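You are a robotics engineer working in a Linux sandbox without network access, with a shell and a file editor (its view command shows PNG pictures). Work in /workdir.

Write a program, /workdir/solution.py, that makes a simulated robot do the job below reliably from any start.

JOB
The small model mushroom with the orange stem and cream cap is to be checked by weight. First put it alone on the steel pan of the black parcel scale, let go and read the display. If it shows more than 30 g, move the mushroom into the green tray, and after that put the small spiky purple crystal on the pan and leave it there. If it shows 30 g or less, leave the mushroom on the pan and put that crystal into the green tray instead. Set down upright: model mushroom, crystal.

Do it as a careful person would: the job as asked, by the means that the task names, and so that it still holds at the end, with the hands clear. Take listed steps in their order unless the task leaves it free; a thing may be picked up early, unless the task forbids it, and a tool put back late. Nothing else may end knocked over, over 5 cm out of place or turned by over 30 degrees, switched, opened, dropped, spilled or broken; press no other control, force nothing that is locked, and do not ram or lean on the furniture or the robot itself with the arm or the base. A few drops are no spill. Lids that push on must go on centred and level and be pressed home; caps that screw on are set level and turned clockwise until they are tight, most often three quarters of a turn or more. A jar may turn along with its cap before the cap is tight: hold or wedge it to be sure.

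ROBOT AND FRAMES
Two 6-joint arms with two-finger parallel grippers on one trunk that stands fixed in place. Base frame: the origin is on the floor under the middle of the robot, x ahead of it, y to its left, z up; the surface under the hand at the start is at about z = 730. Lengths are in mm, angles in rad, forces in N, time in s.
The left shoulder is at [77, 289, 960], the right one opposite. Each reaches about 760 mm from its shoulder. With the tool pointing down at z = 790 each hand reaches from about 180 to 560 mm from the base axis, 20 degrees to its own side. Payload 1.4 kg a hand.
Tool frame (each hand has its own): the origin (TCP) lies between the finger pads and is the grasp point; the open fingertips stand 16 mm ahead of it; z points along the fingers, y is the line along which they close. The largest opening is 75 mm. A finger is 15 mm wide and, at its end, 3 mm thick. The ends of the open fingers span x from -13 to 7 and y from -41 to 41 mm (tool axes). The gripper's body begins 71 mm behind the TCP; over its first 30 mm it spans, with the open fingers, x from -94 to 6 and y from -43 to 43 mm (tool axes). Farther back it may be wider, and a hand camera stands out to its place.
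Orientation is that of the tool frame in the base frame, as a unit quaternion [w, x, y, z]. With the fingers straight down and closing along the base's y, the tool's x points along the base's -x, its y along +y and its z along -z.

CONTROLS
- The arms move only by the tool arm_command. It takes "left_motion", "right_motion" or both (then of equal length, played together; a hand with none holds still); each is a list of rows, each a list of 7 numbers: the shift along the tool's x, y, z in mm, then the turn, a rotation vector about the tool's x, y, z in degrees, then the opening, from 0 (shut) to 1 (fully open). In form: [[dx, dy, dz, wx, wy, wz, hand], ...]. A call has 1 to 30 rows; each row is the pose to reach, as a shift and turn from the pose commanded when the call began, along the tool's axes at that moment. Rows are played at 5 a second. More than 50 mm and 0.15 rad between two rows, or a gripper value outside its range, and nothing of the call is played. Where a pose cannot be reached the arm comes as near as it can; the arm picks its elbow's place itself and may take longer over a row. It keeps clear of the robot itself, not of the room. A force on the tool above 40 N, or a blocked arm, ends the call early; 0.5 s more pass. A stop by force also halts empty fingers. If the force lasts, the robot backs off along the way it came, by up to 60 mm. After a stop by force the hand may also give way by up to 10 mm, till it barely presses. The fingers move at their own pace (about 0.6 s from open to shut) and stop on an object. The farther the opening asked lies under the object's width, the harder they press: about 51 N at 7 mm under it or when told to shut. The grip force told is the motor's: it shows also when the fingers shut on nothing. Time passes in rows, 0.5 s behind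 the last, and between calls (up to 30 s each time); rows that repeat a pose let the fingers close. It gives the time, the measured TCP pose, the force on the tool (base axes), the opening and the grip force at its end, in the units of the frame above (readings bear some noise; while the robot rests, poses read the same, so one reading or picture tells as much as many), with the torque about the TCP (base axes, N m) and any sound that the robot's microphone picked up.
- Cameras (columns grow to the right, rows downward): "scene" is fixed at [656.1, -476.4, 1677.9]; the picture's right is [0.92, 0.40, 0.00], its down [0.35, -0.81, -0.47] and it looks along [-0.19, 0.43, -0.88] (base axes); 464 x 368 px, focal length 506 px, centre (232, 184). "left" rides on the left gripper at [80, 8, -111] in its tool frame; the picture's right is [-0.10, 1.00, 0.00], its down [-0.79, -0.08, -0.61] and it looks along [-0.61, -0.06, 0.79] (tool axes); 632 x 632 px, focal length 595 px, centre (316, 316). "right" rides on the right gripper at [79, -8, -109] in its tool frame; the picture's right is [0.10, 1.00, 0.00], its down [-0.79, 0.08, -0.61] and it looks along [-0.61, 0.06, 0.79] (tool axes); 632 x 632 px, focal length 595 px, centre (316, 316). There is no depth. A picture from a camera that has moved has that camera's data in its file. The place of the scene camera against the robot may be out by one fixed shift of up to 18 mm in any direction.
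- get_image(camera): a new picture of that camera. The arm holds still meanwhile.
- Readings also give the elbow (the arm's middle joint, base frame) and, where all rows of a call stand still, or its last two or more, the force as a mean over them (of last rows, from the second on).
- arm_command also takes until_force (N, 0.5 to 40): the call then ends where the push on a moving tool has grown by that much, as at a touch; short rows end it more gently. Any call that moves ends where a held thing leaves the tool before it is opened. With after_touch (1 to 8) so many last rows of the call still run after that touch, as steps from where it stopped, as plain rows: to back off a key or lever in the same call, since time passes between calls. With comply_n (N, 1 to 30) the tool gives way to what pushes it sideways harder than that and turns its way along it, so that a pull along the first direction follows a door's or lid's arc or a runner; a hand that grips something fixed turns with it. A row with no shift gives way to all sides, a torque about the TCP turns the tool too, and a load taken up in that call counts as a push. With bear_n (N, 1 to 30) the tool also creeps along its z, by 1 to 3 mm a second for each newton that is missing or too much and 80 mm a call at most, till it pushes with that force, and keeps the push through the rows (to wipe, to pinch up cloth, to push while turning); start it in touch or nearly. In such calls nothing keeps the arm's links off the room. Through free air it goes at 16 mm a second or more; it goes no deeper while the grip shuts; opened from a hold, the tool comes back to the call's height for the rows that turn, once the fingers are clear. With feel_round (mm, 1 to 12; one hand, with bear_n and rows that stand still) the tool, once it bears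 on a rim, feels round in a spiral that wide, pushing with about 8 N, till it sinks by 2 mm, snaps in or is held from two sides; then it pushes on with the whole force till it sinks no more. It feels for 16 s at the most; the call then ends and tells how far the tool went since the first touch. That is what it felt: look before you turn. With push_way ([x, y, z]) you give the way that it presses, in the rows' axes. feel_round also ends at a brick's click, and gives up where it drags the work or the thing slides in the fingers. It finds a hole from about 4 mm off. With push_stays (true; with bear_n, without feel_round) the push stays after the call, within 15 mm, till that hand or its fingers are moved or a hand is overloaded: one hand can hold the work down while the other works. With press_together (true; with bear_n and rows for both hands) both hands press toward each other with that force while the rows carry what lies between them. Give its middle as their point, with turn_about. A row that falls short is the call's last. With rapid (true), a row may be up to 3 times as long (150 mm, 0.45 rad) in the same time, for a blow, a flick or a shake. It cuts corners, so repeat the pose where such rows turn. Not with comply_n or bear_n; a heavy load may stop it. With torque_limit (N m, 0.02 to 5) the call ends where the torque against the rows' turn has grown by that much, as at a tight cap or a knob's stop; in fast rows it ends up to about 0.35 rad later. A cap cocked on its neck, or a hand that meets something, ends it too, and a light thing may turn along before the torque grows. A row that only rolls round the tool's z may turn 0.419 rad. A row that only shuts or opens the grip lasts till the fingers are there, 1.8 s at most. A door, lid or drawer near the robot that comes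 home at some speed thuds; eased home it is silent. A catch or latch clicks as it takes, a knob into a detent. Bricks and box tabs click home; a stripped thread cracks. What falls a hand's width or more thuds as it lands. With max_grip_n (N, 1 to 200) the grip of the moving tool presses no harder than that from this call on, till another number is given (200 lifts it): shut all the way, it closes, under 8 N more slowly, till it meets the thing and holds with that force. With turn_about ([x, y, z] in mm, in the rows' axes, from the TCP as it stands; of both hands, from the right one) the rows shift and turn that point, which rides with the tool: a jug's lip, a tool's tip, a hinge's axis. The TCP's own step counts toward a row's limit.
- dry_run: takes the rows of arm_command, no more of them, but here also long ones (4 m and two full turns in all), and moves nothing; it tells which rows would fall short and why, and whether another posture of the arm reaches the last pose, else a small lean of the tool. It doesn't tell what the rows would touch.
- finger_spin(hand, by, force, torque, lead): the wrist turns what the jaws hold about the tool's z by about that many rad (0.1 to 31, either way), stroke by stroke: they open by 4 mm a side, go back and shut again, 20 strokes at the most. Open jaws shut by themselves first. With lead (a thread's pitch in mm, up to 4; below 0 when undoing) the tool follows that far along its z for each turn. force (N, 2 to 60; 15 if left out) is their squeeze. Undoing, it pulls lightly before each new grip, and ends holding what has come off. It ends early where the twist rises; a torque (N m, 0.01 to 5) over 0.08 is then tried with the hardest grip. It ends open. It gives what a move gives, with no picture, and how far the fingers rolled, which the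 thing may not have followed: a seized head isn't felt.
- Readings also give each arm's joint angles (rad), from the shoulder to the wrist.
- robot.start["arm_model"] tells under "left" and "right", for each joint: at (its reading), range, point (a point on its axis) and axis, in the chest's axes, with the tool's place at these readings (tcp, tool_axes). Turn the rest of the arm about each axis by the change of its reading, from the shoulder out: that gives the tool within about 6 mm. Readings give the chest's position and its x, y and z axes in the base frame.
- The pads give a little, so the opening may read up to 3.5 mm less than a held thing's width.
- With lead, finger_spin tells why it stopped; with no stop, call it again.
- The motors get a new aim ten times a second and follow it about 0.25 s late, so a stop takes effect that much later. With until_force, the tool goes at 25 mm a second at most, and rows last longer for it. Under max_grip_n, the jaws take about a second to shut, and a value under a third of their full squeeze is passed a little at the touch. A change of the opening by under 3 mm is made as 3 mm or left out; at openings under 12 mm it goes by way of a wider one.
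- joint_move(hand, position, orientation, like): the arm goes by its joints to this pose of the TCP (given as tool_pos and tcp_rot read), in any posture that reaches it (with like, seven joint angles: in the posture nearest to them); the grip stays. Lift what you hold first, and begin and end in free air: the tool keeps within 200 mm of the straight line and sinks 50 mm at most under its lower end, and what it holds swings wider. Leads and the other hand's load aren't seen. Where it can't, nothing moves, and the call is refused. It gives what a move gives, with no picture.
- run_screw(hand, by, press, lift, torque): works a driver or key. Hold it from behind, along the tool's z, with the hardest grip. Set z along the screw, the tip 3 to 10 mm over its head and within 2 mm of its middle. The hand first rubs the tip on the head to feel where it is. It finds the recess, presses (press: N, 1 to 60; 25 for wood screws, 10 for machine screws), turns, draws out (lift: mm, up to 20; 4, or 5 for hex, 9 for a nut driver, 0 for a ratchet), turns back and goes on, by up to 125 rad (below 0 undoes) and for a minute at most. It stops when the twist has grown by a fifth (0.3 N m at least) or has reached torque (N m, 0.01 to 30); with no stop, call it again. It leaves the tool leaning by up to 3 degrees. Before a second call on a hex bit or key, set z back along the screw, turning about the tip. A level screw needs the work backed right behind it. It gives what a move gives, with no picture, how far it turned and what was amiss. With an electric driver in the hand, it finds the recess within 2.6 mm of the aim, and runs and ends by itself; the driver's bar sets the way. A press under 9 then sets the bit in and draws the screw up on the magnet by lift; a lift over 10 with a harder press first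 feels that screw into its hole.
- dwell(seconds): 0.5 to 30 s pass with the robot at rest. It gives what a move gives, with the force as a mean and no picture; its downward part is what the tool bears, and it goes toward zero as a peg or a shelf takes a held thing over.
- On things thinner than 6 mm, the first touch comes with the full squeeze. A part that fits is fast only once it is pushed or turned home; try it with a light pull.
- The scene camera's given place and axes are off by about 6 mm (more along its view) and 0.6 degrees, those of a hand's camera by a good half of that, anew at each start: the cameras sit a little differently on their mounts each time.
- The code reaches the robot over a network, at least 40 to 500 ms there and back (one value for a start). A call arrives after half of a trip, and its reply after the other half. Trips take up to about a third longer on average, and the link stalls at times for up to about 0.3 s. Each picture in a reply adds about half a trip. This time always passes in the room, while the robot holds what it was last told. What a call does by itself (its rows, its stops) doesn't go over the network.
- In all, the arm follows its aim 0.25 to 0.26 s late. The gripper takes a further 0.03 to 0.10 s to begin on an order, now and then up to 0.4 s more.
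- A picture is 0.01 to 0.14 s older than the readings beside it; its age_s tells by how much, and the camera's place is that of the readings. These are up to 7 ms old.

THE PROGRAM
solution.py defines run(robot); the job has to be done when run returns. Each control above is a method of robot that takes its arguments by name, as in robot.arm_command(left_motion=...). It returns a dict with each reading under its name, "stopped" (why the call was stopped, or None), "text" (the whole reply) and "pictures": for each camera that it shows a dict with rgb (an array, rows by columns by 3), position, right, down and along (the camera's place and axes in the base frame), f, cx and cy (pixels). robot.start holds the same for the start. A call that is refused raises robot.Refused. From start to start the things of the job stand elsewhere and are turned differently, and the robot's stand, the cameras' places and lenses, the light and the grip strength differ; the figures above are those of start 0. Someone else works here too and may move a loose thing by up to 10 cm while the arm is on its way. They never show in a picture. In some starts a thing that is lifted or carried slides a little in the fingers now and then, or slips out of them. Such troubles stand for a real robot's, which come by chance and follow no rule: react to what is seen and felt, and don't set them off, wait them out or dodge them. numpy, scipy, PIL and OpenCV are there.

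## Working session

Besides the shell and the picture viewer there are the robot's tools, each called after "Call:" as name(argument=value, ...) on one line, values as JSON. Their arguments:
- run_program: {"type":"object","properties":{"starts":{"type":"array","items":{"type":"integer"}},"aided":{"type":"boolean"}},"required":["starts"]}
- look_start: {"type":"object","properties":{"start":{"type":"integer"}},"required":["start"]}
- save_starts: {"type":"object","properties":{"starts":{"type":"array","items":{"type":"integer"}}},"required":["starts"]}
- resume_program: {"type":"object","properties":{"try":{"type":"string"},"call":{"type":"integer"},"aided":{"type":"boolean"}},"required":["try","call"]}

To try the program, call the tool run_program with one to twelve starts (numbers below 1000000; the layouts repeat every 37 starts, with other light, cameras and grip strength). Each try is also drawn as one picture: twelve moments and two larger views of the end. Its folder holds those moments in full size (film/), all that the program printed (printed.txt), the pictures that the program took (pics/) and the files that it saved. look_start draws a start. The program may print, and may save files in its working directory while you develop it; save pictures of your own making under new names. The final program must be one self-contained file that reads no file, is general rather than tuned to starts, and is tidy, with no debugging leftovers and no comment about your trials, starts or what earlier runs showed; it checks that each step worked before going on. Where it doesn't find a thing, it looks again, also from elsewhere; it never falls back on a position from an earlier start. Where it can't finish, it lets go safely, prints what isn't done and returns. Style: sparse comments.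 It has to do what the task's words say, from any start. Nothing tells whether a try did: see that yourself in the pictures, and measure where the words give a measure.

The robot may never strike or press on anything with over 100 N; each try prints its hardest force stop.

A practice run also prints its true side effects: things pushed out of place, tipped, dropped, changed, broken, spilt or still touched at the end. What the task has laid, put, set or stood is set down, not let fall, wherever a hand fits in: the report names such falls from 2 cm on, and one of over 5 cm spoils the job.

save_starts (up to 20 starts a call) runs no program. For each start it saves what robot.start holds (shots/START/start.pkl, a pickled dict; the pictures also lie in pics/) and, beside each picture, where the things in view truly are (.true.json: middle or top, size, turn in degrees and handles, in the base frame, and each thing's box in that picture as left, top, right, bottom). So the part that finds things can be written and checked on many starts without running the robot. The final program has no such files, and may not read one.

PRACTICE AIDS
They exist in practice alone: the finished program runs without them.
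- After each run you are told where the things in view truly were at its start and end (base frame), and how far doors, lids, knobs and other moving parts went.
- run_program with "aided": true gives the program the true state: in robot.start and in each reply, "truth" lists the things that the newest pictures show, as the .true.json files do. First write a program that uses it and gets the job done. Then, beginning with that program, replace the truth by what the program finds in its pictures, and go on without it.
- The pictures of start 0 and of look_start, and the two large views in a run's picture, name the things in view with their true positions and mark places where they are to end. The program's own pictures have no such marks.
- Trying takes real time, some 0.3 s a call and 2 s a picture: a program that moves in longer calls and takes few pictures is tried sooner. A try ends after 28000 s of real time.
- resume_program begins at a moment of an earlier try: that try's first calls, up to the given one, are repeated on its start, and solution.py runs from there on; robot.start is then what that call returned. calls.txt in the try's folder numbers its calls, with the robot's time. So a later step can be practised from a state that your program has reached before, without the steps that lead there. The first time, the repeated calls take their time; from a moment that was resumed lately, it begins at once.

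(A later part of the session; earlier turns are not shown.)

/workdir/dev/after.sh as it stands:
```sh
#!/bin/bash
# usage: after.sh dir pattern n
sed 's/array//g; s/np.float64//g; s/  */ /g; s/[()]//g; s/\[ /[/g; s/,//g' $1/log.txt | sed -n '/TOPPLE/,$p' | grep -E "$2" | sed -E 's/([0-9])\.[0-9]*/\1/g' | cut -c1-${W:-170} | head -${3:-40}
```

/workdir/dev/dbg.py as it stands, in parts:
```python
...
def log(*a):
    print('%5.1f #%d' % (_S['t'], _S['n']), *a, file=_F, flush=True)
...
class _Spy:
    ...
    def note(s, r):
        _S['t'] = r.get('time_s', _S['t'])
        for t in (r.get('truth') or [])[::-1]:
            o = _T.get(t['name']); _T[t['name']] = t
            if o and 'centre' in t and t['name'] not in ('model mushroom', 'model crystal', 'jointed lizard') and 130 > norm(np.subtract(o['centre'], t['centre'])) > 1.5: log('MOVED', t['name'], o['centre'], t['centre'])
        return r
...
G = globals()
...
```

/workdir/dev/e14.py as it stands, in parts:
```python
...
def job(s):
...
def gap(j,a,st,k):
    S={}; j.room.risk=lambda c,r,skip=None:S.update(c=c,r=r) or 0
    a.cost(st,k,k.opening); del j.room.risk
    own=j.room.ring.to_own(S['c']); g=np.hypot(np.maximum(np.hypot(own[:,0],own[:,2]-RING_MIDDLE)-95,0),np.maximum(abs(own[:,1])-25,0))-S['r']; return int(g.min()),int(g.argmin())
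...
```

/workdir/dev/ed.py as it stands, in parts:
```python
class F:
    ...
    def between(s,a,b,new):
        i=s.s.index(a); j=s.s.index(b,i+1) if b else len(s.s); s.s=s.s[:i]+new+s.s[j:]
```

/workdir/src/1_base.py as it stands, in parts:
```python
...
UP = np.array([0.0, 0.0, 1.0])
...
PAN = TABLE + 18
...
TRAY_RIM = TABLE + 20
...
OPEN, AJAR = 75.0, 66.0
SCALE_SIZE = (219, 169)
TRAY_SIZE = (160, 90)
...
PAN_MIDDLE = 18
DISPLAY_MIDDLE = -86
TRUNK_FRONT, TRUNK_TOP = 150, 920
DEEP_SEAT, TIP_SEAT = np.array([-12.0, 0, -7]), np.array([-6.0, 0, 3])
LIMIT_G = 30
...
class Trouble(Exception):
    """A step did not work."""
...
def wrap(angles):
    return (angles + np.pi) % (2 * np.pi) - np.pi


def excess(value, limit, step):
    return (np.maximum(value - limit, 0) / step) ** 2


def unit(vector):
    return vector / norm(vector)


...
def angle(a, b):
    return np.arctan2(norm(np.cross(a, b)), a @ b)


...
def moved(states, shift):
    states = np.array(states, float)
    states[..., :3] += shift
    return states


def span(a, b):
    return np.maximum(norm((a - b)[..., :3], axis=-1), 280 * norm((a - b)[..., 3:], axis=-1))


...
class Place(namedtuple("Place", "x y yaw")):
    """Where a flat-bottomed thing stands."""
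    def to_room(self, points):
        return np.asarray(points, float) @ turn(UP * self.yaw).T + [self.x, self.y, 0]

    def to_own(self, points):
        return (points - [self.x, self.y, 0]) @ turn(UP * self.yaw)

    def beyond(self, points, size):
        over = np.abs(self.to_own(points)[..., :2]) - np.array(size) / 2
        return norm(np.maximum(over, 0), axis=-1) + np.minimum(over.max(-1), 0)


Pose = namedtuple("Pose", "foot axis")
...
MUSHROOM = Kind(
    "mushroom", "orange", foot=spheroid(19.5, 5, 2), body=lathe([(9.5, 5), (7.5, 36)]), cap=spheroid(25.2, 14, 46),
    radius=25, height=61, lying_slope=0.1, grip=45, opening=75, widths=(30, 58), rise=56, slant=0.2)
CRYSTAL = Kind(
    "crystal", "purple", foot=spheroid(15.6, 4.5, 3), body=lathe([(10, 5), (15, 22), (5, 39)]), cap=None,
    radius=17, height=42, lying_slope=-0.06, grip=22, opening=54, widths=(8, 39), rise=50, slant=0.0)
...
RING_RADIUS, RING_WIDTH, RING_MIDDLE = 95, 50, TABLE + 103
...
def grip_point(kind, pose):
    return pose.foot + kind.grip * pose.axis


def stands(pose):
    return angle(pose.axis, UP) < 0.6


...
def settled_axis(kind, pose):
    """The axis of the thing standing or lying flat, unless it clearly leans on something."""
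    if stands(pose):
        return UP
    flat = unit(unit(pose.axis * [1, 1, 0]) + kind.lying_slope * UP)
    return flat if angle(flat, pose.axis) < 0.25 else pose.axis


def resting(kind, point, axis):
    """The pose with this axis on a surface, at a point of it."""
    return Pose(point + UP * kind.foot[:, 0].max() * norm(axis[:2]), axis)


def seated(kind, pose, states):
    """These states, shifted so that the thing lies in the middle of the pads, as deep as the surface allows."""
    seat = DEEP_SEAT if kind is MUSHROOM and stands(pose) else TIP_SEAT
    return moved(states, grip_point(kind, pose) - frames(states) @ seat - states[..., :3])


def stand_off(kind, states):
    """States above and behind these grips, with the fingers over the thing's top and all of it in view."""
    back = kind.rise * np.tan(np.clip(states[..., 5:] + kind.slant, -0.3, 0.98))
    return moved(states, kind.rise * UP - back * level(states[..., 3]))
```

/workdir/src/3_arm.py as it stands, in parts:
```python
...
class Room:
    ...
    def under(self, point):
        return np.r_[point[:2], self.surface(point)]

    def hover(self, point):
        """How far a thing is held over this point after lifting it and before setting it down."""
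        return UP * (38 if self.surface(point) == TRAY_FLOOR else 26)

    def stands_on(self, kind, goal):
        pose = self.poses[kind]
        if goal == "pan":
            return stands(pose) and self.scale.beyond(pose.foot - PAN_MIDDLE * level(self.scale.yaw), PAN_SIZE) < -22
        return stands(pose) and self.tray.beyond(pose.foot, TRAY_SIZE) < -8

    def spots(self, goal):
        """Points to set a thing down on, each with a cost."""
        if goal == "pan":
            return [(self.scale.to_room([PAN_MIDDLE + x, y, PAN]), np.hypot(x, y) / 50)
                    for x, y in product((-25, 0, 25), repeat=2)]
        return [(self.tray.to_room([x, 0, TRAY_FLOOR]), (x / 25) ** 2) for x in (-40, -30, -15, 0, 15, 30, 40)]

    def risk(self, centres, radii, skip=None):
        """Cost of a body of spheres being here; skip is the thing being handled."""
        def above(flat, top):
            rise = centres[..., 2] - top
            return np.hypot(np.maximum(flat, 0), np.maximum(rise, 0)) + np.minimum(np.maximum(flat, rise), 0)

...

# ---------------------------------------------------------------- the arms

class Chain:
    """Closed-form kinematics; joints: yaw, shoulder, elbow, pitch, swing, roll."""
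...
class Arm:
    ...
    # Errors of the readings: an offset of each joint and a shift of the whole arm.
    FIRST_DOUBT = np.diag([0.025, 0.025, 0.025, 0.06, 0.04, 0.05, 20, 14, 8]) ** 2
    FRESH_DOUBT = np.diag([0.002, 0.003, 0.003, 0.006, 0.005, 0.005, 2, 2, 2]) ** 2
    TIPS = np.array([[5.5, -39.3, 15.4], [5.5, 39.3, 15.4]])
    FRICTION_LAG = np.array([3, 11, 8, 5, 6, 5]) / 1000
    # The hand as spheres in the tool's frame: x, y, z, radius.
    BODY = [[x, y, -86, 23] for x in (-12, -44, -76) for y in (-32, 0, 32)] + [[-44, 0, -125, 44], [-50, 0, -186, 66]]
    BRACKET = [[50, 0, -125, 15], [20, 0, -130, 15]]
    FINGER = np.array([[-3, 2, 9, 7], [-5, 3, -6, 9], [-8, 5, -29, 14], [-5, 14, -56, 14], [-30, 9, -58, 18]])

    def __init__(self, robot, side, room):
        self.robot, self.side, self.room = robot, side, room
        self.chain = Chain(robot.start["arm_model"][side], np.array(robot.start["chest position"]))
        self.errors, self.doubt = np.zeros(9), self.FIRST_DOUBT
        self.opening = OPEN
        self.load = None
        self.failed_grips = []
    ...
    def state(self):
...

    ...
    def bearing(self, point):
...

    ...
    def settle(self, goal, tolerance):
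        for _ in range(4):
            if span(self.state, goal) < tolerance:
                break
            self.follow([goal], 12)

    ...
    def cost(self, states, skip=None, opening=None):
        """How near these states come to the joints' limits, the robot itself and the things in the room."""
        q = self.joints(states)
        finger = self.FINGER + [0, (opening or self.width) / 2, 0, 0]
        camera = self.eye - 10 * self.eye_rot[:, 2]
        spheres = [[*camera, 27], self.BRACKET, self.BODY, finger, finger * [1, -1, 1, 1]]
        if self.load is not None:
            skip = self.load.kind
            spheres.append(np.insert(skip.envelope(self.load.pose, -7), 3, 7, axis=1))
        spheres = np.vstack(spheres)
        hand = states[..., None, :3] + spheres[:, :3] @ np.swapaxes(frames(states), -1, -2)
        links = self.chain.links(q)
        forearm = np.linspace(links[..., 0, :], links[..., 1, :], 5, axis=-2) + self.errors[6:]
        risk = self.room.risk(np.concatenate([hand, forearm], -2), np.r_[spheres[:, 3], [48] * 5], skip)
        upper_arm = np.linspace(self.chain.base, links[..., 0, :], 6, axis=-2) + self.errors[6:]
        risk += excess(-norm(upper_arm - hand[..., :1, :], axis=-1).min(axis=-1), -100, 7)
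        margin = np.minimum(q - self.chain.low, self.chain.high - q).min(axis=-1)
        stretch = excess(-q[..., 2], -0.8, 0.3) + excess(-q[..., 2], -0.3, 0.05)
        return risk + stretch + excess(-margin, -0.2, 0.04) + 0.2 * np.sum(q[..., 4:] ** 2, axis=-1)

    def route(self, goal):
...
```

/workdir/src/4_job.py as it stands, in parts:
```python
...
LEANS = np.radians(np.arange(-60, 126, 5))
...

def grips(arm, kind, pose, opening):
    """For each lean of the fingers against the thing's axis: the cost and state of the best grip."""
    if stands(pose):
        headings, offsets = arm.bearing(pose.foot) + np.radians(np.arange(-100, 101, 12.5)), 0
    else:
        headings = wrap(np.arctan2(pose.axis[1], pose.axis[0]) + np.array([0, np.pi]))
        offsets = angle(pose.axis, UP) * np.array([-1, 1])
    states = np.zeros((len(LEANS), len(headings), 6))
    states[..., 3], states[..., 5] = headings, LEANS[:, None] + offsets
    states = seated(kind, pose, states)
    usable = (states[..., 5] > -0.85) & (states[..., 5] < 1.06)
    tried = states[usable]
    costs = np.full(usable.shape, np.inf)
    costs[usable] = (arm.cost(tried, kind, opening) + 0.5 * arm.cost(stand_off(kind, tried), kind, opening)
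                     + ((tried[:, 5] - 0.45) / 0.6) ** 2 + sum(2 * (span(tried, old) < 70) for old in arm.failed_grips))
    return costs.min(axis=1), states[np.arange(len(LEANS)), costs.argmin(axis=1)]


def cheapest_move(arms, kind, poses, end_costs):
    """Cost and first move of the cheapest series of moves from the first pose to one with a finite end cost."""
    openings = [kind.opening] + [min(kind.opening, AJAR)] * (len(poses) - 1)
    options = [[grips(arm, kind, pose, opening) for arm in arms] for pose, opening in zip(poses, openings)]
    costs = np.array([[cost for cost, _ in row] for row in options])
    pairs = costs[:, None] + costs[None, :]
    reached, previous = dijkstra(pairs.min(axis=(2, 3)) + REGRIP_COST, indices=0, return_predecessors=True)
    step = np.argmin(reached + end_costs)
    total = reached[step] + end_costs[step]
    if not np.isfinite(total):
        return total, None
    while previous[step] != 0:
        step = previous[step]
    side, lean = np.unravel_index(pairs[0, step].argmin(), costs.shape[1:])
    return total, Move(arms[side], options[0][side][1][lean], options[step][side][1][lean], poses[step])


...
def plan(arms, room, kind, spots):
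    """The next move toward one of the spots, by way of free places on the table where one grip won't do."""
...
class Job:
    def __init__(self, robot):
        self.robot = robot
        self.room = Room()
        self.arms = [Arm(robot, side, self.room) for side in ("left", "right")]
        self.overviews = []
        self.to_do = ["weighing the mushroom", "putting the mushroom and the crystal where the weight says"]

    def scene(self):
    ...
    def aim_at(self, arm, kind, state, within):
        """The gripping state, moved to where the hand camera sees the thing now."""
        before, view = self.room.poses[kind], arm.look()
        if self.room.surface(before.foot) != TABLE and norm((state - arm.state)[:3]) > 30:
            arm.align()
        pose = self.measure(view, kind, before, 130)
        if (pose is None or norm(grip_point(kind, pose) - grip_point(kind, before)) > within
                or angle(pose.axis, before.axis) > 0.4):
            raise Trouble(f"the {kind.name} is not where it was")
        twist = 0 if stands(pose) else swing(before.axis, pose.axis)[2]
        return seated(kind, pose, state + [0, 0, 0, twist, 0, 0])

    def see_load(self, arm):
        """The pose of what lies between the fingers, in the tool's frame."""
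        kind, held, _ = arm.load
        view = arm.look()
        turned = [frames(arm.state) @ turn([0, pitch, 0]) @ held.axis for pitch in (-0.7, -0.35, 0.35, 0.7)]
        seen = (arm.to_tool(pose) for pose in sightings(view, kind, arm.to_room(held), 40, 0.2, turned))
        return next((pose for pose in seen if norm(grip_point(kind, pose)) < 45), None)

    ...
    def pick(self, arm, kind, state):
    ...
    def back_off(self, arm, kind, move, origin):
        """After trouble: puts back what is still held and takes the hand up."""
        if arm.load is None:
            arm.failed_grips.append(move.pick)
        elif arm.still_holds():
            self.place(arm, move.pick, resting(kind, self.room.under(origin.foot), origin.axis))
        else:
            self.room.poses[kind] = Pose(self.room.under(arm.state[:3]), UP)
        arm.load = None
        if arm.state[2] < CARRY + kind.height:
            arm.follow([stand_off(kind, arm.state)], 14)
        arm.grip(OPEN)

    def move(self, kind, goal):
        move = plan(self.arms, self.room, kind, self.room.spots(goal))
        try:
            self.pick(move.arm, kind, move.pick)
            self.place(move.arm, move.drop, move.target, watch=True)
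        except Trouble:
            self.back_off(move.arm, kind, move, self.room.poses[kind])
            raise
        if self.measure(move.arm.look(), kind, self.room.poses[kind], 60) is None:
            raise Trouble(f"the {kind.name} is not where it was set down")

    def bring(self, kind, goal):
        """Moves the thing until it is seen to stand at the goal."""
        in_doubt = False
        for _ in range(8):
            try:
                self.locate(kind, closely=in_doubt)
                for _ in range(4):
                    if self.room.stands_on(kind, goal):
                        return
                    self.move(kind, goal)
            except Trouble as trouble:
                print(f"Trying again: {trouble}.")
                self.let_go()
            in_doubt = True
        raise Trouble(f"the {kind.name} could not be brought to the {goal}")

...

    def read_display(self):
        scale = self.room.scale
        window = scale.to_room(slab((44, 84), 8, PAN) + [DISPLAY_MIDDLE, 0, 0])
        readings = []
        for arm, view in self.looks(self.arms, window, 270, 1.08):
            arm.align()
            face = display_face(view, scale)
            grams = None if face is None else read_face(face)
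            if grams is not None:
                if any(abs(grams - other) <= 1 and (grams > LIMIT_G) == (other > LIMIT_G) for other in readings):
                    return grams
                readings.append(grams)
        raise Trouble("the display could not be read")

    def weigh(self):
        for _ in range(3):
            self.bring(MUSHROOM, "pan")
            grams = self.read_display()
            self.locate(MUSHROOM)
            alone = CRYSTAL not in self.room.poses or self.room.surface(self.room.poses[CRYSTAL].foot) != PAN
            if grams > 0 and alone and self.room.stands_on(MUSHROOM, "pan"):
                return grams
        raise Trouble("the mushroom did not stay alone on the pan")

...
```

```bash
cd /workdir && python3 - <<'EOF'
import re,glob,numpy as np
R=[]
for d in sorted(glob.glob('runs/00[89]_*')+glob.glob('runs/01[1-5]_*')):
    if '014_start16' in d: continue
    for l in open(d+'/log.txt'):
        if ' follow ' in l and 'lead' in l:
            x=[float(v) for v in re.findall(r'-?\d+\.\d*',l.split(' to ')[1])]
            R.append((x[14],d[5:],l.split()[1],x[:3],x[6:9],x[12:15]))
L=np.array([r[0] for r in R]); print(len(L),np.percentile(L,[0.3,1,3,10]))
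for r in sorted(R)[:7]: print(round(r[0],1),*r[1:])
EOF
```

```text
1781 [-9.364 -8.02  -6.86  -4.5  ]
-13.5 008_start6 #36 [486.6, 123.4, 801.9] [-0.9, -1.6, -0.1] [-3.0, -3.2, -13.5]
-10.1 012_start20 #37 [607.8, -127.7, 777.8] [2.0, 1.3, 3.4] [-3.0, -3.5, -10.1]
-10.0 008_start0 #97 [472.6, 43.0, 777.0] [-1.1, -0.2, 0.4] [-1.0, -3.4, -10.0]
-10.0 012_start20 #125 [475.6, 152.8, 781.4] [1.7, 1.1, 4.2] [-1.8, -3.3, -10.0]
-10.0 015_start38 #121 [454.0, 91.1, 779.1] [4.3, 3.1, 8.7] [-2.1, -3.3, -10.0]
-9.5 012_start17 #114 [470.9, 47.0, 780.0] [0.2, 0.3, 1.5] [-1.9, -2.8, -9.5]
-9.1 015_start21 #104 [443.8, 7.3, 805.3] [-0.2, -0.3, -1.2] [-3.6, 1.8, -9.1]
```

```bash
cd /workdir && cat > /tmp/p.py <<'EOF'
import sys; sys.path.insert(0,'dev')
from ed import F
with F('src/1_base.py') as f:
    f.r("def unit(vector):",'''def clearance(aside, over):
    """Signed distance from a block, given how far a point lies beside it and over its top."""
    return np.hypot(np.maximum(aside, 0), np.maximum(over, 0)) + np.minimum(np.maximum(aside, over), 0)


def crowding(gaps, *limits):
    """Cost of the least gap; each limit is a wanted gap and the shortfall that costs 1."""
    least = gaps.min(axis=-1)
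    return sum(excess(-least, -wanted, step) for wanted, step in limits)


def unit(vector):''')
    f.r("""        over = np.abs(self.to_own(points)[..., :2]) - np.array(size) / 2
        return norm(np.maximum(over, 0), axis=-1) + np.minimum(over.max(-1), 0)
""","""        over = np.abs(self.to_own(points)[..., :2]) - np.array(size) / 2
        return clearance(over[..., 0], over[..., 1])
""")
with F('src/3_arm.py') as f:
    f.between("        def above(flat, top):","\n\n# ---------------------------------------------------------------- the arms","""        def block(aside, top, *limits):
            return crowding(clearance(aside, z - top) - radii, *limits)

        z = centres[..., 2]
        risk = crowding(z - self.unknown_below - radii, (7, 4), (2, 1.2))
        risk += block(self.scale.beyond(centres, SCALE_SIZE), PAN, (9, 4), (2, 1.2))
        risk += block(abs(self.tray.beyond(centres, TRAY_SIZE) + 2) - 2, TRAY_RIM, (12, 6), (2, 1.2))
        cells = np.moveaxis((centres - self.GRID[0, 0])[..., :2] / self.CELL, -1, 0)
        for distances, top in self.layers:
            risk += block(ndimage.map_coordinates(distances, cells, order=1, mode="nearest"), top, (18, 9))
        for kind, pose in self.poses.items():
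            if kind is not skip:
                middle = pose.foot + pose.axis * kind.height / 2
                aside = norm((centres - middle)[..., :2], axis=-1) - kind.radius * (1 if stands(pose) else 1.5)
                risk += block(aside, middle[2] + kind.height / 2, (24, 6))
        if self.ring is not None:
            own = self.ring.to_own(centres)
            radial = np.hypot(own[..., 0], np.maximum(z - RING_MIDDLE, 0)) - RING_RADIUS
            risk += crowding(clearance(abs(own[..., 1]) - RING_WIDTH / 2 - 3, radial) - radii, (35, 12), (14, 4))
        return risk
""")
    f.r("FINGER = np.array([[-3, 2, 9, 7], [-5, 3, -6, 9],","FINGER = np.array([[2.5, 2, 13, 3], [-10, 2, 13, 3], [-4, 2, 5, 7], [-5, 3, -8, 9],\n                      ")
    f.r("""        risk += excess(-norm(upper_arm - hand[..., :1, :], axis=-1).min(axis=-1), -100, 7)
        margin = np.minimum(q - self.chain.low, self.chain.high - q).min(axis=-1)
        stretch = excess(-q[..., 2], -0.8, 0.3) + excess(-q[..., 2], -0.3, 0.05)
        return risk + stretch + excess(-margin, -0.2, 0.04) + 0.2 * np.sum(q[..., 4:] ** 2, axis=-1)
""","""        risk += crowding(norm(upper_arm - hand[..., :1, :], axis=-1), (100, 7))
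        x, _, z = np.moveaxis(centres - self.errors[6:], -1, 0)
        risk += crowding(clearance(x - TRUNK_FRONT, z - TRUNK_TOP) - radii, (22, 3))
        risk += crowding(np.minimum(q - self.chain.low, self.chain.high - q), (0.2, 0.04))
        return risk + crowding(q[..., 2:3], (0.8, 0.3), (0.3, 0.05)) + 0.2 * np.sum(q[..., 4:] ** 2, axis=-1)
""")
    f.r("""        risk = self.room.risk(np.concatenate([hand, forearm], -2), np.r_[spheres[:, 3], [48] * 5], skip)
""","""        centres, radii = np.concatenate([hand, forearm], -2), np.r_[spheres[:, 3], [48] * 5]
        risk = self.room.risk(centres, radii, skip)
""")
    f.r("""            if span(self.state, goal) < tolerance:
                break
""","""            bears_on_something = self.point[2] - self.aim[0][2] > 11 and goal[2] < self.state[2]
            if span(self.state, goal) < tolerance or bears_on_something:
                break
""")
with F('src/4_job.py') as f:
    f.between("    if stands(pose):\n        headings, offsets","\n\ndef cheapest_move","""    if stands(pose):
        ways = [(heading, 0, 0, 0) for heading in arm.bearing(pose.foot) + np.radians(np.arange(-100, 101, 12.5))]
    else:
        heading, slope = np.arctan2(pose.axis[1], pose.axis[0]), angle(pose.axis, UP)
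        dodges = list(product((0, -0.2, 0.2), (0, 4, 8, 12)) if cramped else product([0], (0, 7)))
        ways = [(*way, *dodge) for way in ((heading, -slope), (wrap(heading + np.pi), slope)) for dodge in dodges]
    headings, offsets, banks, lifts = np.array(ways).T
    states = np.zeros((len(LEANS), len(ways), 6))
    states[..., 3], states[..., 4], states[..., 5] = headings, banks, LEANS[:, None] + offsets
    states = moved(seated(kind, pose, states), np.outer(lifts, UP))
    usable = (states[..., 5] > -0.85) & (states[..., 5] < 1.06)
    tried = states[usable]
    costs = np.full(usable.shape, np.inf)
    costs[usable] = (arm.cost(tried, kind, opening) + 0.5 * arm.cost(stand_off(kind, tried), kind, opening)
                     + sum(2 * (span(tried, failed) < 70) for failed in arm.failed_grips))
    costs += ((states[..., 5] - 0.45) / 0.6) ** 2 + (banks / 0.12) ** 2 + (lifts / 7) ** 2
    return costs.min(axis=1), states[np.arange(len(LEANS)), costs.argmin(axis=1)]
""")
    f.r("def grips(arm, kind, pose, opening):","def grips(arm, kind, pose, first):")
    f.r("    if stands(pose):\n        ways =","    opening = kind.opening if first else min(kind.opening, AJAR)\n    if stands(pose):\n        ways =")
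    f.r("if cramped else","if first else")
    f.r("""    openings = [kind.opening] + [min(kind.opening, AJAR)] * (len(poses) - 1)
    options = [[grips(arm, kind, pose, opening) for arm in arms] for pose, opening in zip(poses, openings)]
""","""    options = [[grips(arm, kind, pose, i == 0) for arm in arms] for i, pose in enumerate(poses)]
""")
    f.r("""        return seated(kind, pose, state + [0, 0, 0, twist, 0, 0])
""","""        return state + seated(kind, pose, state + [0, 0, 0, twist, 0, 0]) - seated(kind, before, state)
""")
    f.r("""        kind, held, _ = arm.load
""","""        kind, held, _ = arm.load
        if angle(arm.eye - grip_point(kind, held), held.axis) < 0.55:
            return None
""")
    f.r("""The pose of what lies between the fingers, in the tool's frame.""","""The pose of what lies between the fingers, in the tool's frame; seen end-on it can't be told.""")
    f.r("""        move = plan(self.arms, self.room, kind, self.room.spots(goal))
""","""        self.fallen.discard(kind)
        self.room.ground(kind)
        move = plan(self.arms, self.room, kind, self.room.spots(goal))
""")
    f.r("""            self.room.poses[kind] = Pose(self.room.under(arm.state[:3]), UP)
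""","""            self.fallen.add(kind)
            self.room.poses[kind] = Pose(self.room.under(arm.state[:3]), UP)
""")
    f.r("                    if self.room.stands_on(kind, goal):","                    if self.room.stands_on(kind, goal) and kind not in self.fallen:")
    f.r("        self.overviews = []\n","        self.overviews = []\n        self.fallen = set()\n")
with F('src/3_arm.py') as f:
    f.r("    def hover(self","""    def ground(self, kind):
        \"\"\"Takes a small error out of the thing's height.\"\"\"
        foot, axis = self.poses[kind]
        pose = resting(kind, self.under(foot), axis)
        if norm(pose.foot - foot) < 9:
            self.poses[kind] = pose

    def hover(self""")
EOF
python3 /tmp/p.py && python3 dev/build.py dbg topple && cat > dev/e23.py <<'EOF'
import sys; sys.path.insert(0,'dev')
from e14 import *
def cm(j,k,goal):
    sp=j.room.spots(goal)
    c,m=cheapest_move(j.arms,k,[j.room.poses[k]]+[Pose(p,UP) for p,_ in sp],[np.inf]+[c for _,c in sp]); j.room.poses[k]=m.target
    return '%4.1f %s t%d'%(c,m.arm.side[0],round(m.pick[5]*57.3))
print(' || '.join(str(s)+': '+' | '.join([cm(j,MUSHROOM,'pan'),cm(j,MUSHROOM,'tray'),cm(j,CRYSTAL,'pan')]) for s in range(27) for j in [job(s)]))
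EOF
python3 dev/e23.py
```

```text
0:  6.8 r t35 |  7.4 l t45 |  6.5 r t25 || 1:  6.7 r t25 |  7.7 l t45 |  6.5 r t25 || 2:  6.4 r t30 |  6.3 l t40 |  6.5 l t25 || 3:  7.6 r t40 |  6.4 l t40 |  6.4 l t20 || 4:  8.5 r t35 |  6.6 l t40 |  6.4 r t20 || 5:  7.4 r t40 |  6.5 l t40 |  6.4 l t20 || 6:  6.6 r t35 |  7.3 l t45 |  6.4 l t20 || 7:  6.7 r t30 |  6.2 l t35 |  6.4 l t20 || 8:  6.5 r t35 |  6.1 r t35 |  6.4 l t20 || 9:  8.6 r t40 | 12.1 l t45 |  6.4 l t20 || 10: 11.9 r t-5 |  6.8 l t45 |  6.4 l t20 || 11:  6.5 r t25 |  6.2 l t30 |  6.4 l t20 || 12:  7.7 r t40 |  6.4 l t40 |  6.4 r t20 || 13:  6.0 r t25 |  6.0 l t25 |  6.4 l t20 || 14:  6.0 r t25 |  6.9 l t45 |  6.5 r t25 || 15:  6.5 r t30 |  8.4 r t55 |  6.4 r t20 || 16:  6.0 r t25 |  6.5 l t40 |  6.4 l t20 || 17:  6.1 r t25 |  9.4 l t50 |  6.4 r t20 || 18:  7.2 r t40 |  8.0 r t50 |  6.4 r t20 || 19:  7.1 r t35 |  7.1 r t50 |  6.4 l t20 || 20:  7.3 r t35 |  8.1 l t45 |  6.8 r t35 || 21:  6.3 l t35 |  6.1 l t35 |  6.4 l t20 || 22:  9.2 r t40 |  7.5 l t45 |  6.5 l t25 || 23:  6.2 r t25 |  6.0 l t25 |  6.4 l t20 || 24:  6.1 r t25 |  6.2 l t35 |  6.4 l t20 || 25:  6.6 r t30 |  6.6 l t45 |  6.4 l t20 || 26: 20.9 r t50 |  6.6 l t45 |  6.5 l t25
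```

Call:
run_program(starts=[41,42,44,45], aided=true)

```text
start 41: the program ran to its end; ended at 239 s after 146 calls; force stops 0; side effects: none; picture: runs/020_start41/film.png
truly, at the start (base frame, mm): model mushroom middle [505.0, -232.0, 761.0], turned -160.0 degrees; parcel scale pan top [418.0, 90.0, 748.0], turned -90.0 degrees; finished parts tray middle [621.0, 33.0, 740.0], turned 134.0 degrees; model crystal middle [470.0, -121.0, 751.0], turned -19.0 degrees; ring diorama middle [400.0, -365.0, 829.0], turned -142.0 degrees; parcel scale tare button middle [314.0, 35.0, 749.0], slid to -0.0 (shut 0.0, open 2.0); parcel scale middle [400.0, 90.0, 739.0], turned -90.0 degrees; model cat middle [319.0, -268.0, 750.0], turned -126.0 degrees; model penguin middle [335.0, -150.0, 747.0], turned -144.0 degrees; model turtle middle [336.0, -208.0, 738.0], turned -121.0 degrees; model frog middle [400.0, -160.0, 745.0], turned -142.0 degrees; first jointed lizard sixth link middle [560.0, -248.0, 735.0], turned to -14.0 degrees (shut -30.0, open 30.0); second jointed lizard sixth link middle [595.0, -280.0, 735.0], turned to -14.0 degrees (shut -30.0, open 30.0); second jointed lizard fifth link middle [622.0, -279.0, 735.0], turned to -22.0 degrees (shut -30.0, open 30.0)
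truly, at the end (base frame, mm): model mushroom middle [626.0, 34.0, 765.0], turned -18.0 degrees; parcel scale pan top [418.0, 90.0, 748.0], turned -90.0 degrees; finished parts tray middle [621.0, 33.0, 740.0], turned 134.0 degrees; model crystal middle [409.0, 79.0, 769.0], turned -128.0 degrees; ring diorama middle [399.0, -366.0, 829.0], turned -142.0 degrees; model cat middle [319.0, -268.0, 750.0], turned -126.0 degrees; model turtle middle [336.0, -208.0, 738.0], turned -121.0 degrees; model penguin middle [335.0, -150.0, 747.0], turned -144.0 degrees; model frog middle [400.0, -160.0, 745.0], turned -142.0 degrees
truly, parts that move: parcel scale tare button slides from 0 (shut) to 2 (open) mm: -0 at the start, -0 to -0 on the way, -0 at the end; first jointed lizard sixth link turns from -30 (shut) to 30 (open) degrees: -14 at the start, -14 to -14 on the way, -14 at the end; second jointed lizard sixth link turns from -30 (shut) to 30 (open) degrees: -14 at the start, -14 to -14 on the way, -14 at the end; second jointed lizard fifth link turns from -30 (shut) to 30 (open) degrees: -22 at the start, -22 to -22 on the way, -22 at the end; first jointed lizard fifth link turns from -30 (shut) to 30 (open) degrees: -22 at the start, -22 to -22 on the way, -22 at the end; first jointed lizard fourth link turns from -30 (shut) to 30 (open) degrees: -16 at the start, -16 to -16 on the way, -16 at the end; first jointed lizard third link turns from -30 (shut) to 30 (open) degrees: 8 at the start, 8 to 8 on the way, 8 at the end; first jointed lizard second link turns from -30 (shut) to 30 (open) degrees: 18 at the start, 18 to 18 on the way, 18 at the end
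The display shows 55 g.
Trying again: laid on its side.
Trying again: the crystal is not where it was set down.
Done.

start 42: the program ran to its end; ended at 324 s after 219 calls; force stops 0; side effects: none; picture: runs/020_start42/film.png
truly, at the start (base frame, mm): model mushroom middle [563.0, -235.0, 761.0], turned -171.0 degrees; parcel scale pan top [468.0, 90.0, 748.0], turned -90.0 degrees; finished parts tray middle [655.0, 105.0, 740.0], turned 112.0 degrees; model crystal middle [416.0, -32.0, 751.0], turned 120.0 degrees; parcel scale tare button middle [364.0, 35.0, 749.0], slid to -0.0 (shut 0.0, open 2.0); parcel scale middle [450.0, 90.0, 739.0], turned -90.0 degrees; ring diorama middle [450.0, -365.0, 829.0], turned -142.0 degrees; model penguin middle [385.0, -150.0, 747.0], turned -144.0 degrees; model cat middle [369.0, -268.0, 750.0], turned -126.0 degrees; model frog middle [450.0, -160.0, 745.0], turned -142.0 degrees; model turtle middle [386.0, -208.0, 738.0], turned -121.0 degrees
truly, at the end (base frame, mm): model mushroom middle [653.0, 114.0, 765.0], turned -103.0 degrees; parcel scale pan top [468.0, 90.0, 748.0], turned -90.0 degrees; finished parts tray middle [655.0, 105.0, 740.0], turned 112.0 degrees; model crystal middle [465.0, 91.0, 769.0], turned 137.0 degrees; ring diorama middle [450.0, -365.0, 829.0], turned -142.0 degrees; model cat middle [369.0, -268.0, 750.0], turned -126.0 degrees; model turtle middle [386.0, -208.0, 738.0], turned -121.0 degrees; model penguin middle [385.0, -150.0, 747.0], turned -144.0 degrees
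truly, parts that move: parcel scale tare button slides from 0 (shut) to 2 (open) mm: -0 at the start, -0 to -0 on the way, -0 at the end; first jointed lizard sixth link turns from -30 (shut) to 30 (open) degrees: -14 at the start, -14 to -14 on the way, -14 at the end; first jointed lizard fifth link turns from -30 (shut) to 30 (open) degrees: -22 at the start, -22 to -22 on the way, -22 at the end; first jointed lizard fourth link turns from -30 (shut) to 30 (open) degrees: -16 at the start, -16 to -16 on the way, -16 at the end; first jointed lizard third link turns from -30 (shut) to 30 (open) degrees: 8 at the start, 8 to 8 on the way, 8 at the end; first jointed lizard second link turns from -30 (shut) to 30 (open) degrees: 18 at the start, 18 to 18 on the way, 18 at the end; second jointed lizard sixth link turns from -30 (shut) to 30 (open) degrees: -14 at the start, -14 to -14 on the way, -14 at the end; second jointed lizard fifth link turns from -30 (shut) to 30 (open) degrees: -22 at the start, -22 to -22 on the way, -22 at the end
The display shows 55 g.
Trying again: the mushroom is not where it was.
Trying again: laid on its side.
Trying again: the mushroom is not where it was.
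Done.

start 44: the program ran to its end; ended at 219 s after 144 calls; force stops 0; side effects: none; picture: runs/020_start44/film.png
truly, at the start (base frame, mm): model mushroom middle [513.0, -217.0, 761.0], turned -165.0 degrees; parcel scale pan top [418.0, 90.0, 748.0], turned -90.0 degrees; finished parts tray middle [651.0, 166.0, 740.0], turned -61.0 degrees; model crystal middle [361.0, -68.0, 751.0], turned 142.0 degrees; ring diorama middle [400.0, -365.0, 829.0], turned -142.0 degrees; parcel scale tare button middle [314.0, 35.0, 749.0], slid to -0.0 (shut 0.0, open 2.0); parcel scale middle [400.0, 90.0, 739.0], turned -90.0 degrees; model cat middle [319.0, -268.0, 750.0], turned -126.0 degrees; model turtle middle [336.0, -208.0, 738.0], turned -121.0 degrees; model penguin middle [335.0, -150.0, 747.0], turned -144.0 degrees; model frog middle [400.0, -160.0, 745.0], turned -142.0 degrees; first jointed lizard sixth link middle [560.0, -248.0, 735.0], turned to -14.0 degrees (shut -30.0, open 30.0)
truly, at the end (base frame, mm): model mushroom middle [656.0, 164.0, 765.0], turned -36.0 degrees; parcel scale pan top [418.0, 90.0, 748.0], turned -90.0 degrees; finished parts tray middle [651.0, 166.0, 740.0], turned -61.0 degrees; model crystal middle [390.0, 59.0, 769.0], turned -141.0 degrees; ring diorama middle [400.0, -365.0, 829.0], turned -142.0 degrees; model cat middle [319.0, -268.0, 750.0], turned -126.0 degrees; model turtle middle [336.0, -208.0, 738.0], turned -121.0 degrees; model penguin middle [335.0, -150.0, 747.0], turned -144.0 degrees; model frog middle [400.0, -160.0, 745.0], turned -142.0 degrees
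truly, parts that move: parcel scale tare button slides from 0 (shut) to 2 (open) mm: -0 at the start, -0 to -0 on the way, -0 at the end; first jointed lizard sixth link turns from -30 (shut) to 30 (open) degrees: -14 at the start, -14 to -14 on the way, -14 at the end; first jointed lizard fifth link turns from -30 (shut) to 30 (open) degrees: -22 at the start, -22 to -22 on the way, -22 at the end; first jointed lizard fourth link turns from -30 (shut) to 30 (open) degrees: -16 at the start, -16 to -16 on the way, -16 at the end; second jointed lizard sixth link turns from -30 (shut) to 30 (open) degrees: -14 at the start, -14 to -14 on the way, -14 at the end; first jointed lizard third link turns from -30 (shut) to 30 (open) degrees: 8 at the start, 8 to 8 on the way, 8 at the end; first jointed lizard second link turns from -30 (shut) to 30 (open) degrees: 18 at the start, 18 to 18 on the way, 18 at the end; first jointed lizard first link turns from -30 (shut) to 30 (open) degrees: 14 at the start, 14 to 14 on the way, 14 at the end
The display shows 55 g.
Trying again: laid on its side.
Done.

start 45: the program ran to its end; ended at 301 s after 210 calls; force stops 0; side effects: none; picture: runs/020_start45/film.png
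truly, at the start (base frame, mm): model mushroom middle [414.0, -227.0, 761.0], turned -105.0 degrees; parcel scale pan top [418.0, 90.0, 748.0], turned -90.0 degrees; finished parts tray middle [583.0, -5.0, 740.0], turned 90.0 degrees; model crystal middle [329.0, -82.0, 751.0], turned 135.0 degrees; ring diorama middle [400.0, -365.0, 829.0], turned -142.0 degrees; model turtle middle [336.0, -208.0, 738.0], turned -121.0 degrees; model cat middle [319.0, -268.0, 750.0], turned -126.0 degrees; model frog middle [400.0, -160.0, 745.0], turned -142.0 degrees; model penguin middle [335.0, -150.0, 747.0], turned -144.0 degrees; parcel scale tare button middle [314.0, 35.0, 749.0], slid to -0.0 (shut 0.0, open 2.0); parcel scale middle [400.0, 90.0, 739.0], turned -90.0 degrees; first jointed lizard sixth link middle [560.0, -248.0, 735.0], turned to -14.0 degrees (shut -30.0, open 30.0); first jointed lizard fifth link middle [587.0, -236.0, 736.0], turned to -22.0 degrees (shut -30.0, open 30.0); second jointed lizard sixth link middle [595.0, -280.0, 735.0], turned to -14.0 degrees (shut -30.0, open 30.0); first jointed lizard fourth link middle [610.0, -217.0, 736.0], turned to -16.0 degrees (shut -30.0, open 30.0); first jointed lizard third link middle [624.0, -192.0, 737.0], turned to 8.0 degrees (shut -30.0, open 30.0)
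truly, at the end (base frame, mm): model mushroom middle [589.0, 0.0, 765.0], turned 177.0 degrees; parcel scale pan top [418.0, 90.0, 748.0], turned -90.0 degrees; finished parts tray middle [583.0, -5.0, 740.0], turned 90.0 degrees; model crystal middle [405.0, 100.0, 769.0], turned 167.0 degrees; ring diorama middle [400.0, -365.0, 829.0], turned -142.0 degrees; model cat middle [319.0, -268.0, 750.0], turned -126.0 degrees; model turtle middle [336.0, -208.0, 738.0], turned -121.0 degrees; model penguin middle [335.0, -150.0, 747.0], turned -144.0 degrees
truly, parts that move: parcel scale tare button slides from 0 (shut) to 2 (open) mm: -0 at the start, -0 to -0 on the way, -0 at the end; first jointed lizard sixth link turns from -30 (shut) to 30 (open) degrees: -14 at the start, -14 to -14 on the way, -14 at the end; first jointed lizard fifth link turns from -30 (shut) to 30 (open) degrees: -22 at the start, -22 to -22 on the way, -22 at the end; second jointed lizard sixth link turns from -30 (shut) to 30 (open) degrees: -14 at the start, -14 to -14 on the way, -14 at the end; first jointed lizard fourth link turns from -30 (shut) to 30 (open) degrees: -16 at the start, -16 to -16 on the way, -16 at the end; first jointed lizard third link turns from -30 (shut) to 30 (open) degrees: 8 at the start, 8 to 8 on the way, 8 at the end; second jointed lizard fifth link turns from -30 (shut) to 30 (open) degrees: -22 at the start, -22 to -22 on the way, -22 at the end; first jointed lizard second link turns from -30 (shut) to 30 (open) degrees: 18 at the start, 18 to 18 on the way, 18 at the end
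Trying again: the right arm stopped: stopped in row 1 (right hand): the held thing left the tool; the commanded pose is now the measured one.
The display shows 55 g.
Trying again: laid on its side.
Done.
```

```bash
cd /workdir && W=140 dev/after.sh runs/020_start41 'TOPPLE|measure|cheapest|TROUBLE|follow r|MOVED|grip 0' 30 | tail -n +2; echo; sed 's/array//g; s/  */ /g; s/[()]//g; s/,//g' runs/020_start45/log.txt | grep -B12 -A3 -m1 STOPPED | sed -E 's/([0-9])\.[0-9]*/\1/g' | cut -c1-130; echo; for s in 42 44 45; do W=140 dev/after.sh runs/020_start$s 'TOPPLE|cheapest|TROUBLE|MOVED' 8; done
```

```text
164 #103 follow r to [463 -89 788 -66 11 -31] err [-1 0 -2 0 -0 0] lead [2 -1 6] w 32
166 #104 follow r to [463 -89 773 -66 11 -31] err [1 -0 2 -0 0 0] lead [-3 -1 -7] w 32
169 #106 follow r to [463 -89 818 -66 11 -31] err [-1 -0 -0 0 -0 -0] lead [3 1 7] w 74
173 #107 grip 0 0 [462 -89 820]
179 #109 follow r to [272 -497 1010 -43 0 20] err [0 0 -4 -0 -0 -0] lead [0 -0 2] w 74
183 #111 follow r to [390 -164 884 23 0 17] err [0 -2 -2 -0 0 -0] lead [0 4 0] w 74
183 #112 measure crystal [508 -81 746] [18 -54 ] exp [513 -100 730 ] true [511 -101 745] 95 -109
183 #112 cheapest_move 13 'right' [514 -99 754 -70 0  -38] [419 82 766 46 0  55 ]
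188 #113 follow r to [514 -99 804 -70 0 0 ] err [2 0 0 0 0 -0 ] lead [-2 2 -3] w 74
188 #114 measure crystal [509 -80 742 ] [16 -54] exp [508 -81 745] true [511 -101 745] 95 -109
190 #115 follow r to [515 -98 800 -73 0 0 ] err [-0 -0 -0 0 -0 -0] lead [1 3 6] w 54
190 #116 measure crystal [510 -80 742] [16  -54] exp [509 -80 742 ] true [511 -101 745] 95 -109
193 #117 follow r to [520 -113 801 -73 0 -38] err [-0 -0 1 -0 -0 0] lead [-0 -0 -3] w 54
195 #118 follow r to [515 -98 757 -73 0 -38] err [1 1 1 0 0 -0 ] lead [-4 1 -6] w 54
196 #119 follow r to [515 -98 751 -73 0 -38] err [-0 -0 0 -0 0 -0] lead [-3 -0 -6] w 54
198 #120 grip 0 29 [513 -99 750]
199 #121 follow r to [513 -99 776 -74 -0 -38] err [1 0 -1 0 0 0 ] lead [0 -0 7] w 29
210 #124 follow r to [412 74 792 46 0 56] err [-0 -3 -2 -0 0 -0] lead [-0 4 0 ] w 29
212 #127 follow r to [410 72 776 46 0 56] err [-0 1 1 0 0 0] lead [-2 -0 -5] w 29
225 #138 follow r to [358 16 814 47 1 57] err [1 1 1 -0 -0 0] lead [-2 -2 0] w 53
225 #139 measure crystal None exp [421 85 750] true [409 79 769] 0 -128
230 #140 follow r to [272 -497 1010 -43 0 20] err [2 -1 -2 0 -0 -0] lead [-2 0 2] w 74
234 #143 measure crystal [403 76 752] [0 0] exp [413 75 748 ] true [409 79 769] 0 -128

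 40 #26 locate ok
 40 #26 cheapest_move 6 'right' [ 414 -219 762 -50 0  30 ] [415 88 780 47 0  30 ]
 40 #26 route [ 288 -429 1022 -34 0 17] [ 319 -302 931 -24 0 24] cost [0 0 0]
 44 #27 follow r to [ 382 -181 818 -50 0 30 ] err [ 0 0 0 0 0 -0] lead [ 0 -0 -1] w 74
 44 #28 measure mushroom [ 415 -216 733] [0 0] exp [ 418 -224 730 ] true [414 -227 761] 0 -105
 47 #29 follow r to [ 379 -173 822 -50 0 30 ] err [-0 0 -1 0 -0 -0] lead [ 0 -0 -0] w 74
 47 #30 measure mushroom [ 415 -216 734] [0 0] exp [ 415 -216 733] true [414 -227 761] 0 -105
 51 #31 follow r to [ 411 -211 773 -50 0 30 ] err [-1 0 0 0 0 0 ] lead [-1 -1 -4] w 74
 51 #32 measure mushroom [ 414 -218 733] [0 0] exp [ 415 -216 734] true [414 -227 761] 0 -105
 52 #33 follow r to [ 410 -213 766 -50 0 30 ] err [ 0 0 -0 -0 -0 0] lead [-1 -1 -3] w 74
 52 #34 measure mushroom [ 415  -219 732] [0 0] exp [ 414 -218 733] true [414 -227 761] 0 -105
 52 #35 correct_height -2
 55 #36 STOPPED stopped in row 1 right hand: the held thing left the tool; the commanded pose is now the measured one
 55 #36 grip TROUBLE the right arm stopped: stopped in row 1 right hand: the held thing left the tool; the commanded pose is now t
 55 #36 pick TROUBLE the right arm stopped: stopped in row 1 right hand: the held thing left the tool; the commanded pose is now t
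 56 #37 grip 0 46 [ 407 -214 762]

120 #80 TOPPLE mushroom [557 69 748 ] 267 [552 46 790 -66 30 -6]
161 #96 cheapest_move 374 'right' [560 19 781  -90  11 -24] [675 51 765 42 0  60 ]
161 #96 cheapest_move 17 'left' [561 21 770 -90  0  35] [377 298 752 60  0  35]
224 #141 cheapest_move 12 'left' [380 316 754  56 0  -39] [657 89 765 -19 0  45 ]
228 #143 pick TROUBLE the mushroom is not where it was
239 #149 cheapest_move 10 'left' [362 290 759 39 0  -34] [653 103 765 -30 0  50 ]
284 #179 cheapest_move 6 'left' [416 -47 752 -44 0  20 ] [468 75 770 -28 0  20 ]
146 #108 TOPPLE crystal [406 33 748 ] 243 [396 25 794 -104 21 -30]
170 #118 cheapest_move 16 'right' [368 7 767 66 0  48] [404 58 776 146 0  -45 ]
170 #118 cheapest_move 16 'right' [368 7 767 66 0  48] [404 58 776 146 0  -45 ]
162 #115 TOPPLE mushroom [450 65 748 ] 297 [463 43 793 66 45 65]
196 #129 cheapest_move 10 'right' [437 24 777 -71 0  -34] [583 -0 765 29 0  50 ]
250 #161 cheapest_move 6 'left' [326 -74 752 -54 0  20 ] [414 97 770 -29 0  20 ]
```

```bash
cd /workdir && cat > dev/e24.py <<'EOF'
import sys,re; sys.path.insert(0,'dev')
from e14 import *
nums=lambda t:np.array([float(x) for x in re.findall(r'-?\d+\.\d*',t)])
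j=job(0)
for d in sys.argv[1:]:
    last={}; via=[]; G=[]
    for l in open(d+'/log.txt'):
        if ' survey ' in l: x=nums(l.split('survey')[1]); j.room.ring=Place(x[0],x[1]-455,np.radians(38)); ok=True
        if ' route [' in l: x=nums(l.split('route')[1]); via=[x[:6]/D,x[6:12]/D]
        if ' find_ring' in l: fr=l.split('find_ring')[1].strip()
        if ' follow ' in l and ' to ' in l:
            side=l.split()[3]; s=nums(l.split(' to ')[1])[:6]/D
            if side=='r' and side in last and int(l.split()[1][1:])>6:
                W=[last[side]]+via+[s]
                G.append((min(gap(j,j.arms[1],t,MUSHROOM) for a,b in zip(W,W[1:]) for t in np.linspace(a,b,10)),l.split()[1]))
            last[side]=s; via=[]
    print(d[5:],fr,sorted(G)[:4])
EOF
python3 dev/e24.py runs/020_* runs/019_* runs/015_* runs/013_*
```

```text
020_start41 [-3.6  1.   0.9] [((16, 13), '#104'), ((16, 13), '#106'), ((20, 9), '#31'), ((20, 9), '#35')]
020_start42 [-4.7 -0.2 -6.2] [((28, 27), '#33'), ((28, 27), '#37'), ((29, 27), '#31'), ((29, 27), '#38')]
020_start44 [-0.   3.1  2.6] [((35, 9), '#29'), ((35, 9), '#30'), ((35, 9), '#31'), ((35, 9), '#35')]
020_start45 [-1.9 -0.6 -0.5] [((33, 9), '#73'), ((33, 21), '#124'), ((34, 9), '#66'), ((34, 9), '#67')]
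019_start40 [-2.2 -0.4 -0.9] [((28, 9), '#31'), ((28, 9), '#35'), ((31, 9), '#29'), ((33, 9), '#37')]
019_start41 [-3.4  1.3  0.4] [((19, 9), '#33'), ((19, 9), '#37'), ((23, 9), '#31'), ((27, 9), '#39')]
019_start42 [-1.6 -0.1 -5.1] [((28, 27), '#33'), ((28, 27), '#34'), ((28, 27), '#35'), ((28, 27), '#36')]
019_start43 [-1.5  0.3 -1.1] [((30, 27), '#44'), ((30, 27), '#46'), ((31, 27), '#39'), ((31, 27), '#40')]
015_start19 [ 1.4  1.6 -2.8] [((30, 9), '#35'), ((30, 9), '#39'), ((31, 9), '#33'), ((33, 9), '#41')]
015_start21 [-0.7  0.3 -0.5] [((39, 22), '#33'), ((48, 26), '#35'), ((54, 26), '#36'), ((54, 26), '#38')]
015_start23 [-0.2  2.6  1.7] [((34, 22), '#59'), ((35, 22), '#29'), ((38, 26), '#31'), ((39, 26), '#33')]
015_start24 [ 0.9 -4.9 -3. ] [((24, 26), '#27'), ((26, 26), '#29'), ((31, 22), '#33'), ((32, 21), '#31')]
015_start25 [ 4.4 -3.6 -6.6] [((23, 9), '#40'), ((26, 9), '#38'), ((27, 9), '#33'), ((27, 9), '#34')]
015_start38 [0.3 4.5 0.1] [((31, 9), '#42'), ((33, 22), '#101'), ((37, 22), '#27'), ((43, 9), '#33')]
013_start14 [ 3.1  3.  -6.2] [((41, 26), '#29'), ((41, 26), '#31'), ((42, 26), '#33'), ((61, 22), '#57')]
013_start22 [ 2.4 -1.3 -0.5] [((27, 9), '#37'), ((27, 9), '#38'), ((27, 9), '#39'), ((27, 9), '#40')]
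013_start26 [ 3.4 -5.1 -1.5] [((6, 26), '#31'), ((8, 26), '#40'), ((8, 26), '#42'), ((11, 26), '#33')]
```

```bash
cd /workdir && cat > /tmp/p.py <<'EOF'
import sys; sys.path.insert(0,'dev')
from ed import F
with F('src/1_base.py') as f:
    f.r("DISPLAY_MIDDLE = -86\n","DISPLAY_MIDDLE = -86\nTARE_BUTTON = (-86, -55, PAN)\n")
with F('src/3_arm.py') as f:
    f.r("        risk += block(abs(self.tray","        risk += block(norm((centres - self.scale.to_room(TARE_BUTTON))[..., :2], axis=-1) - 14, PAN + 12, (14, 6))\n        risk += block(abs(self.tray")
with F('src/4_job.py') as f:
    f.r("""        raise Trouble("the display could not be read")
""","""        return None
""")
    f.r("    def read_display(self):\n","    def read_display(self):\n        \"\"\"The grams shown, once two views agree on them.\"\"\"\n")
    f.r("if grams > 0 and alone","if grams and alone")
    f.r("the mushroom did not stay alone on the pan","no weight was read with the mushroom alone on the pan")
s=open('dev/dbg.py').read().replace("> 1.5: log('MOVED'","> 0.9: log('MOVED'"); open('dev/dbg.py','w').write(s)
EOF
python3 /tmp/p.py && python3 dev/build.py dbg topple
```

```text
(no output)
```

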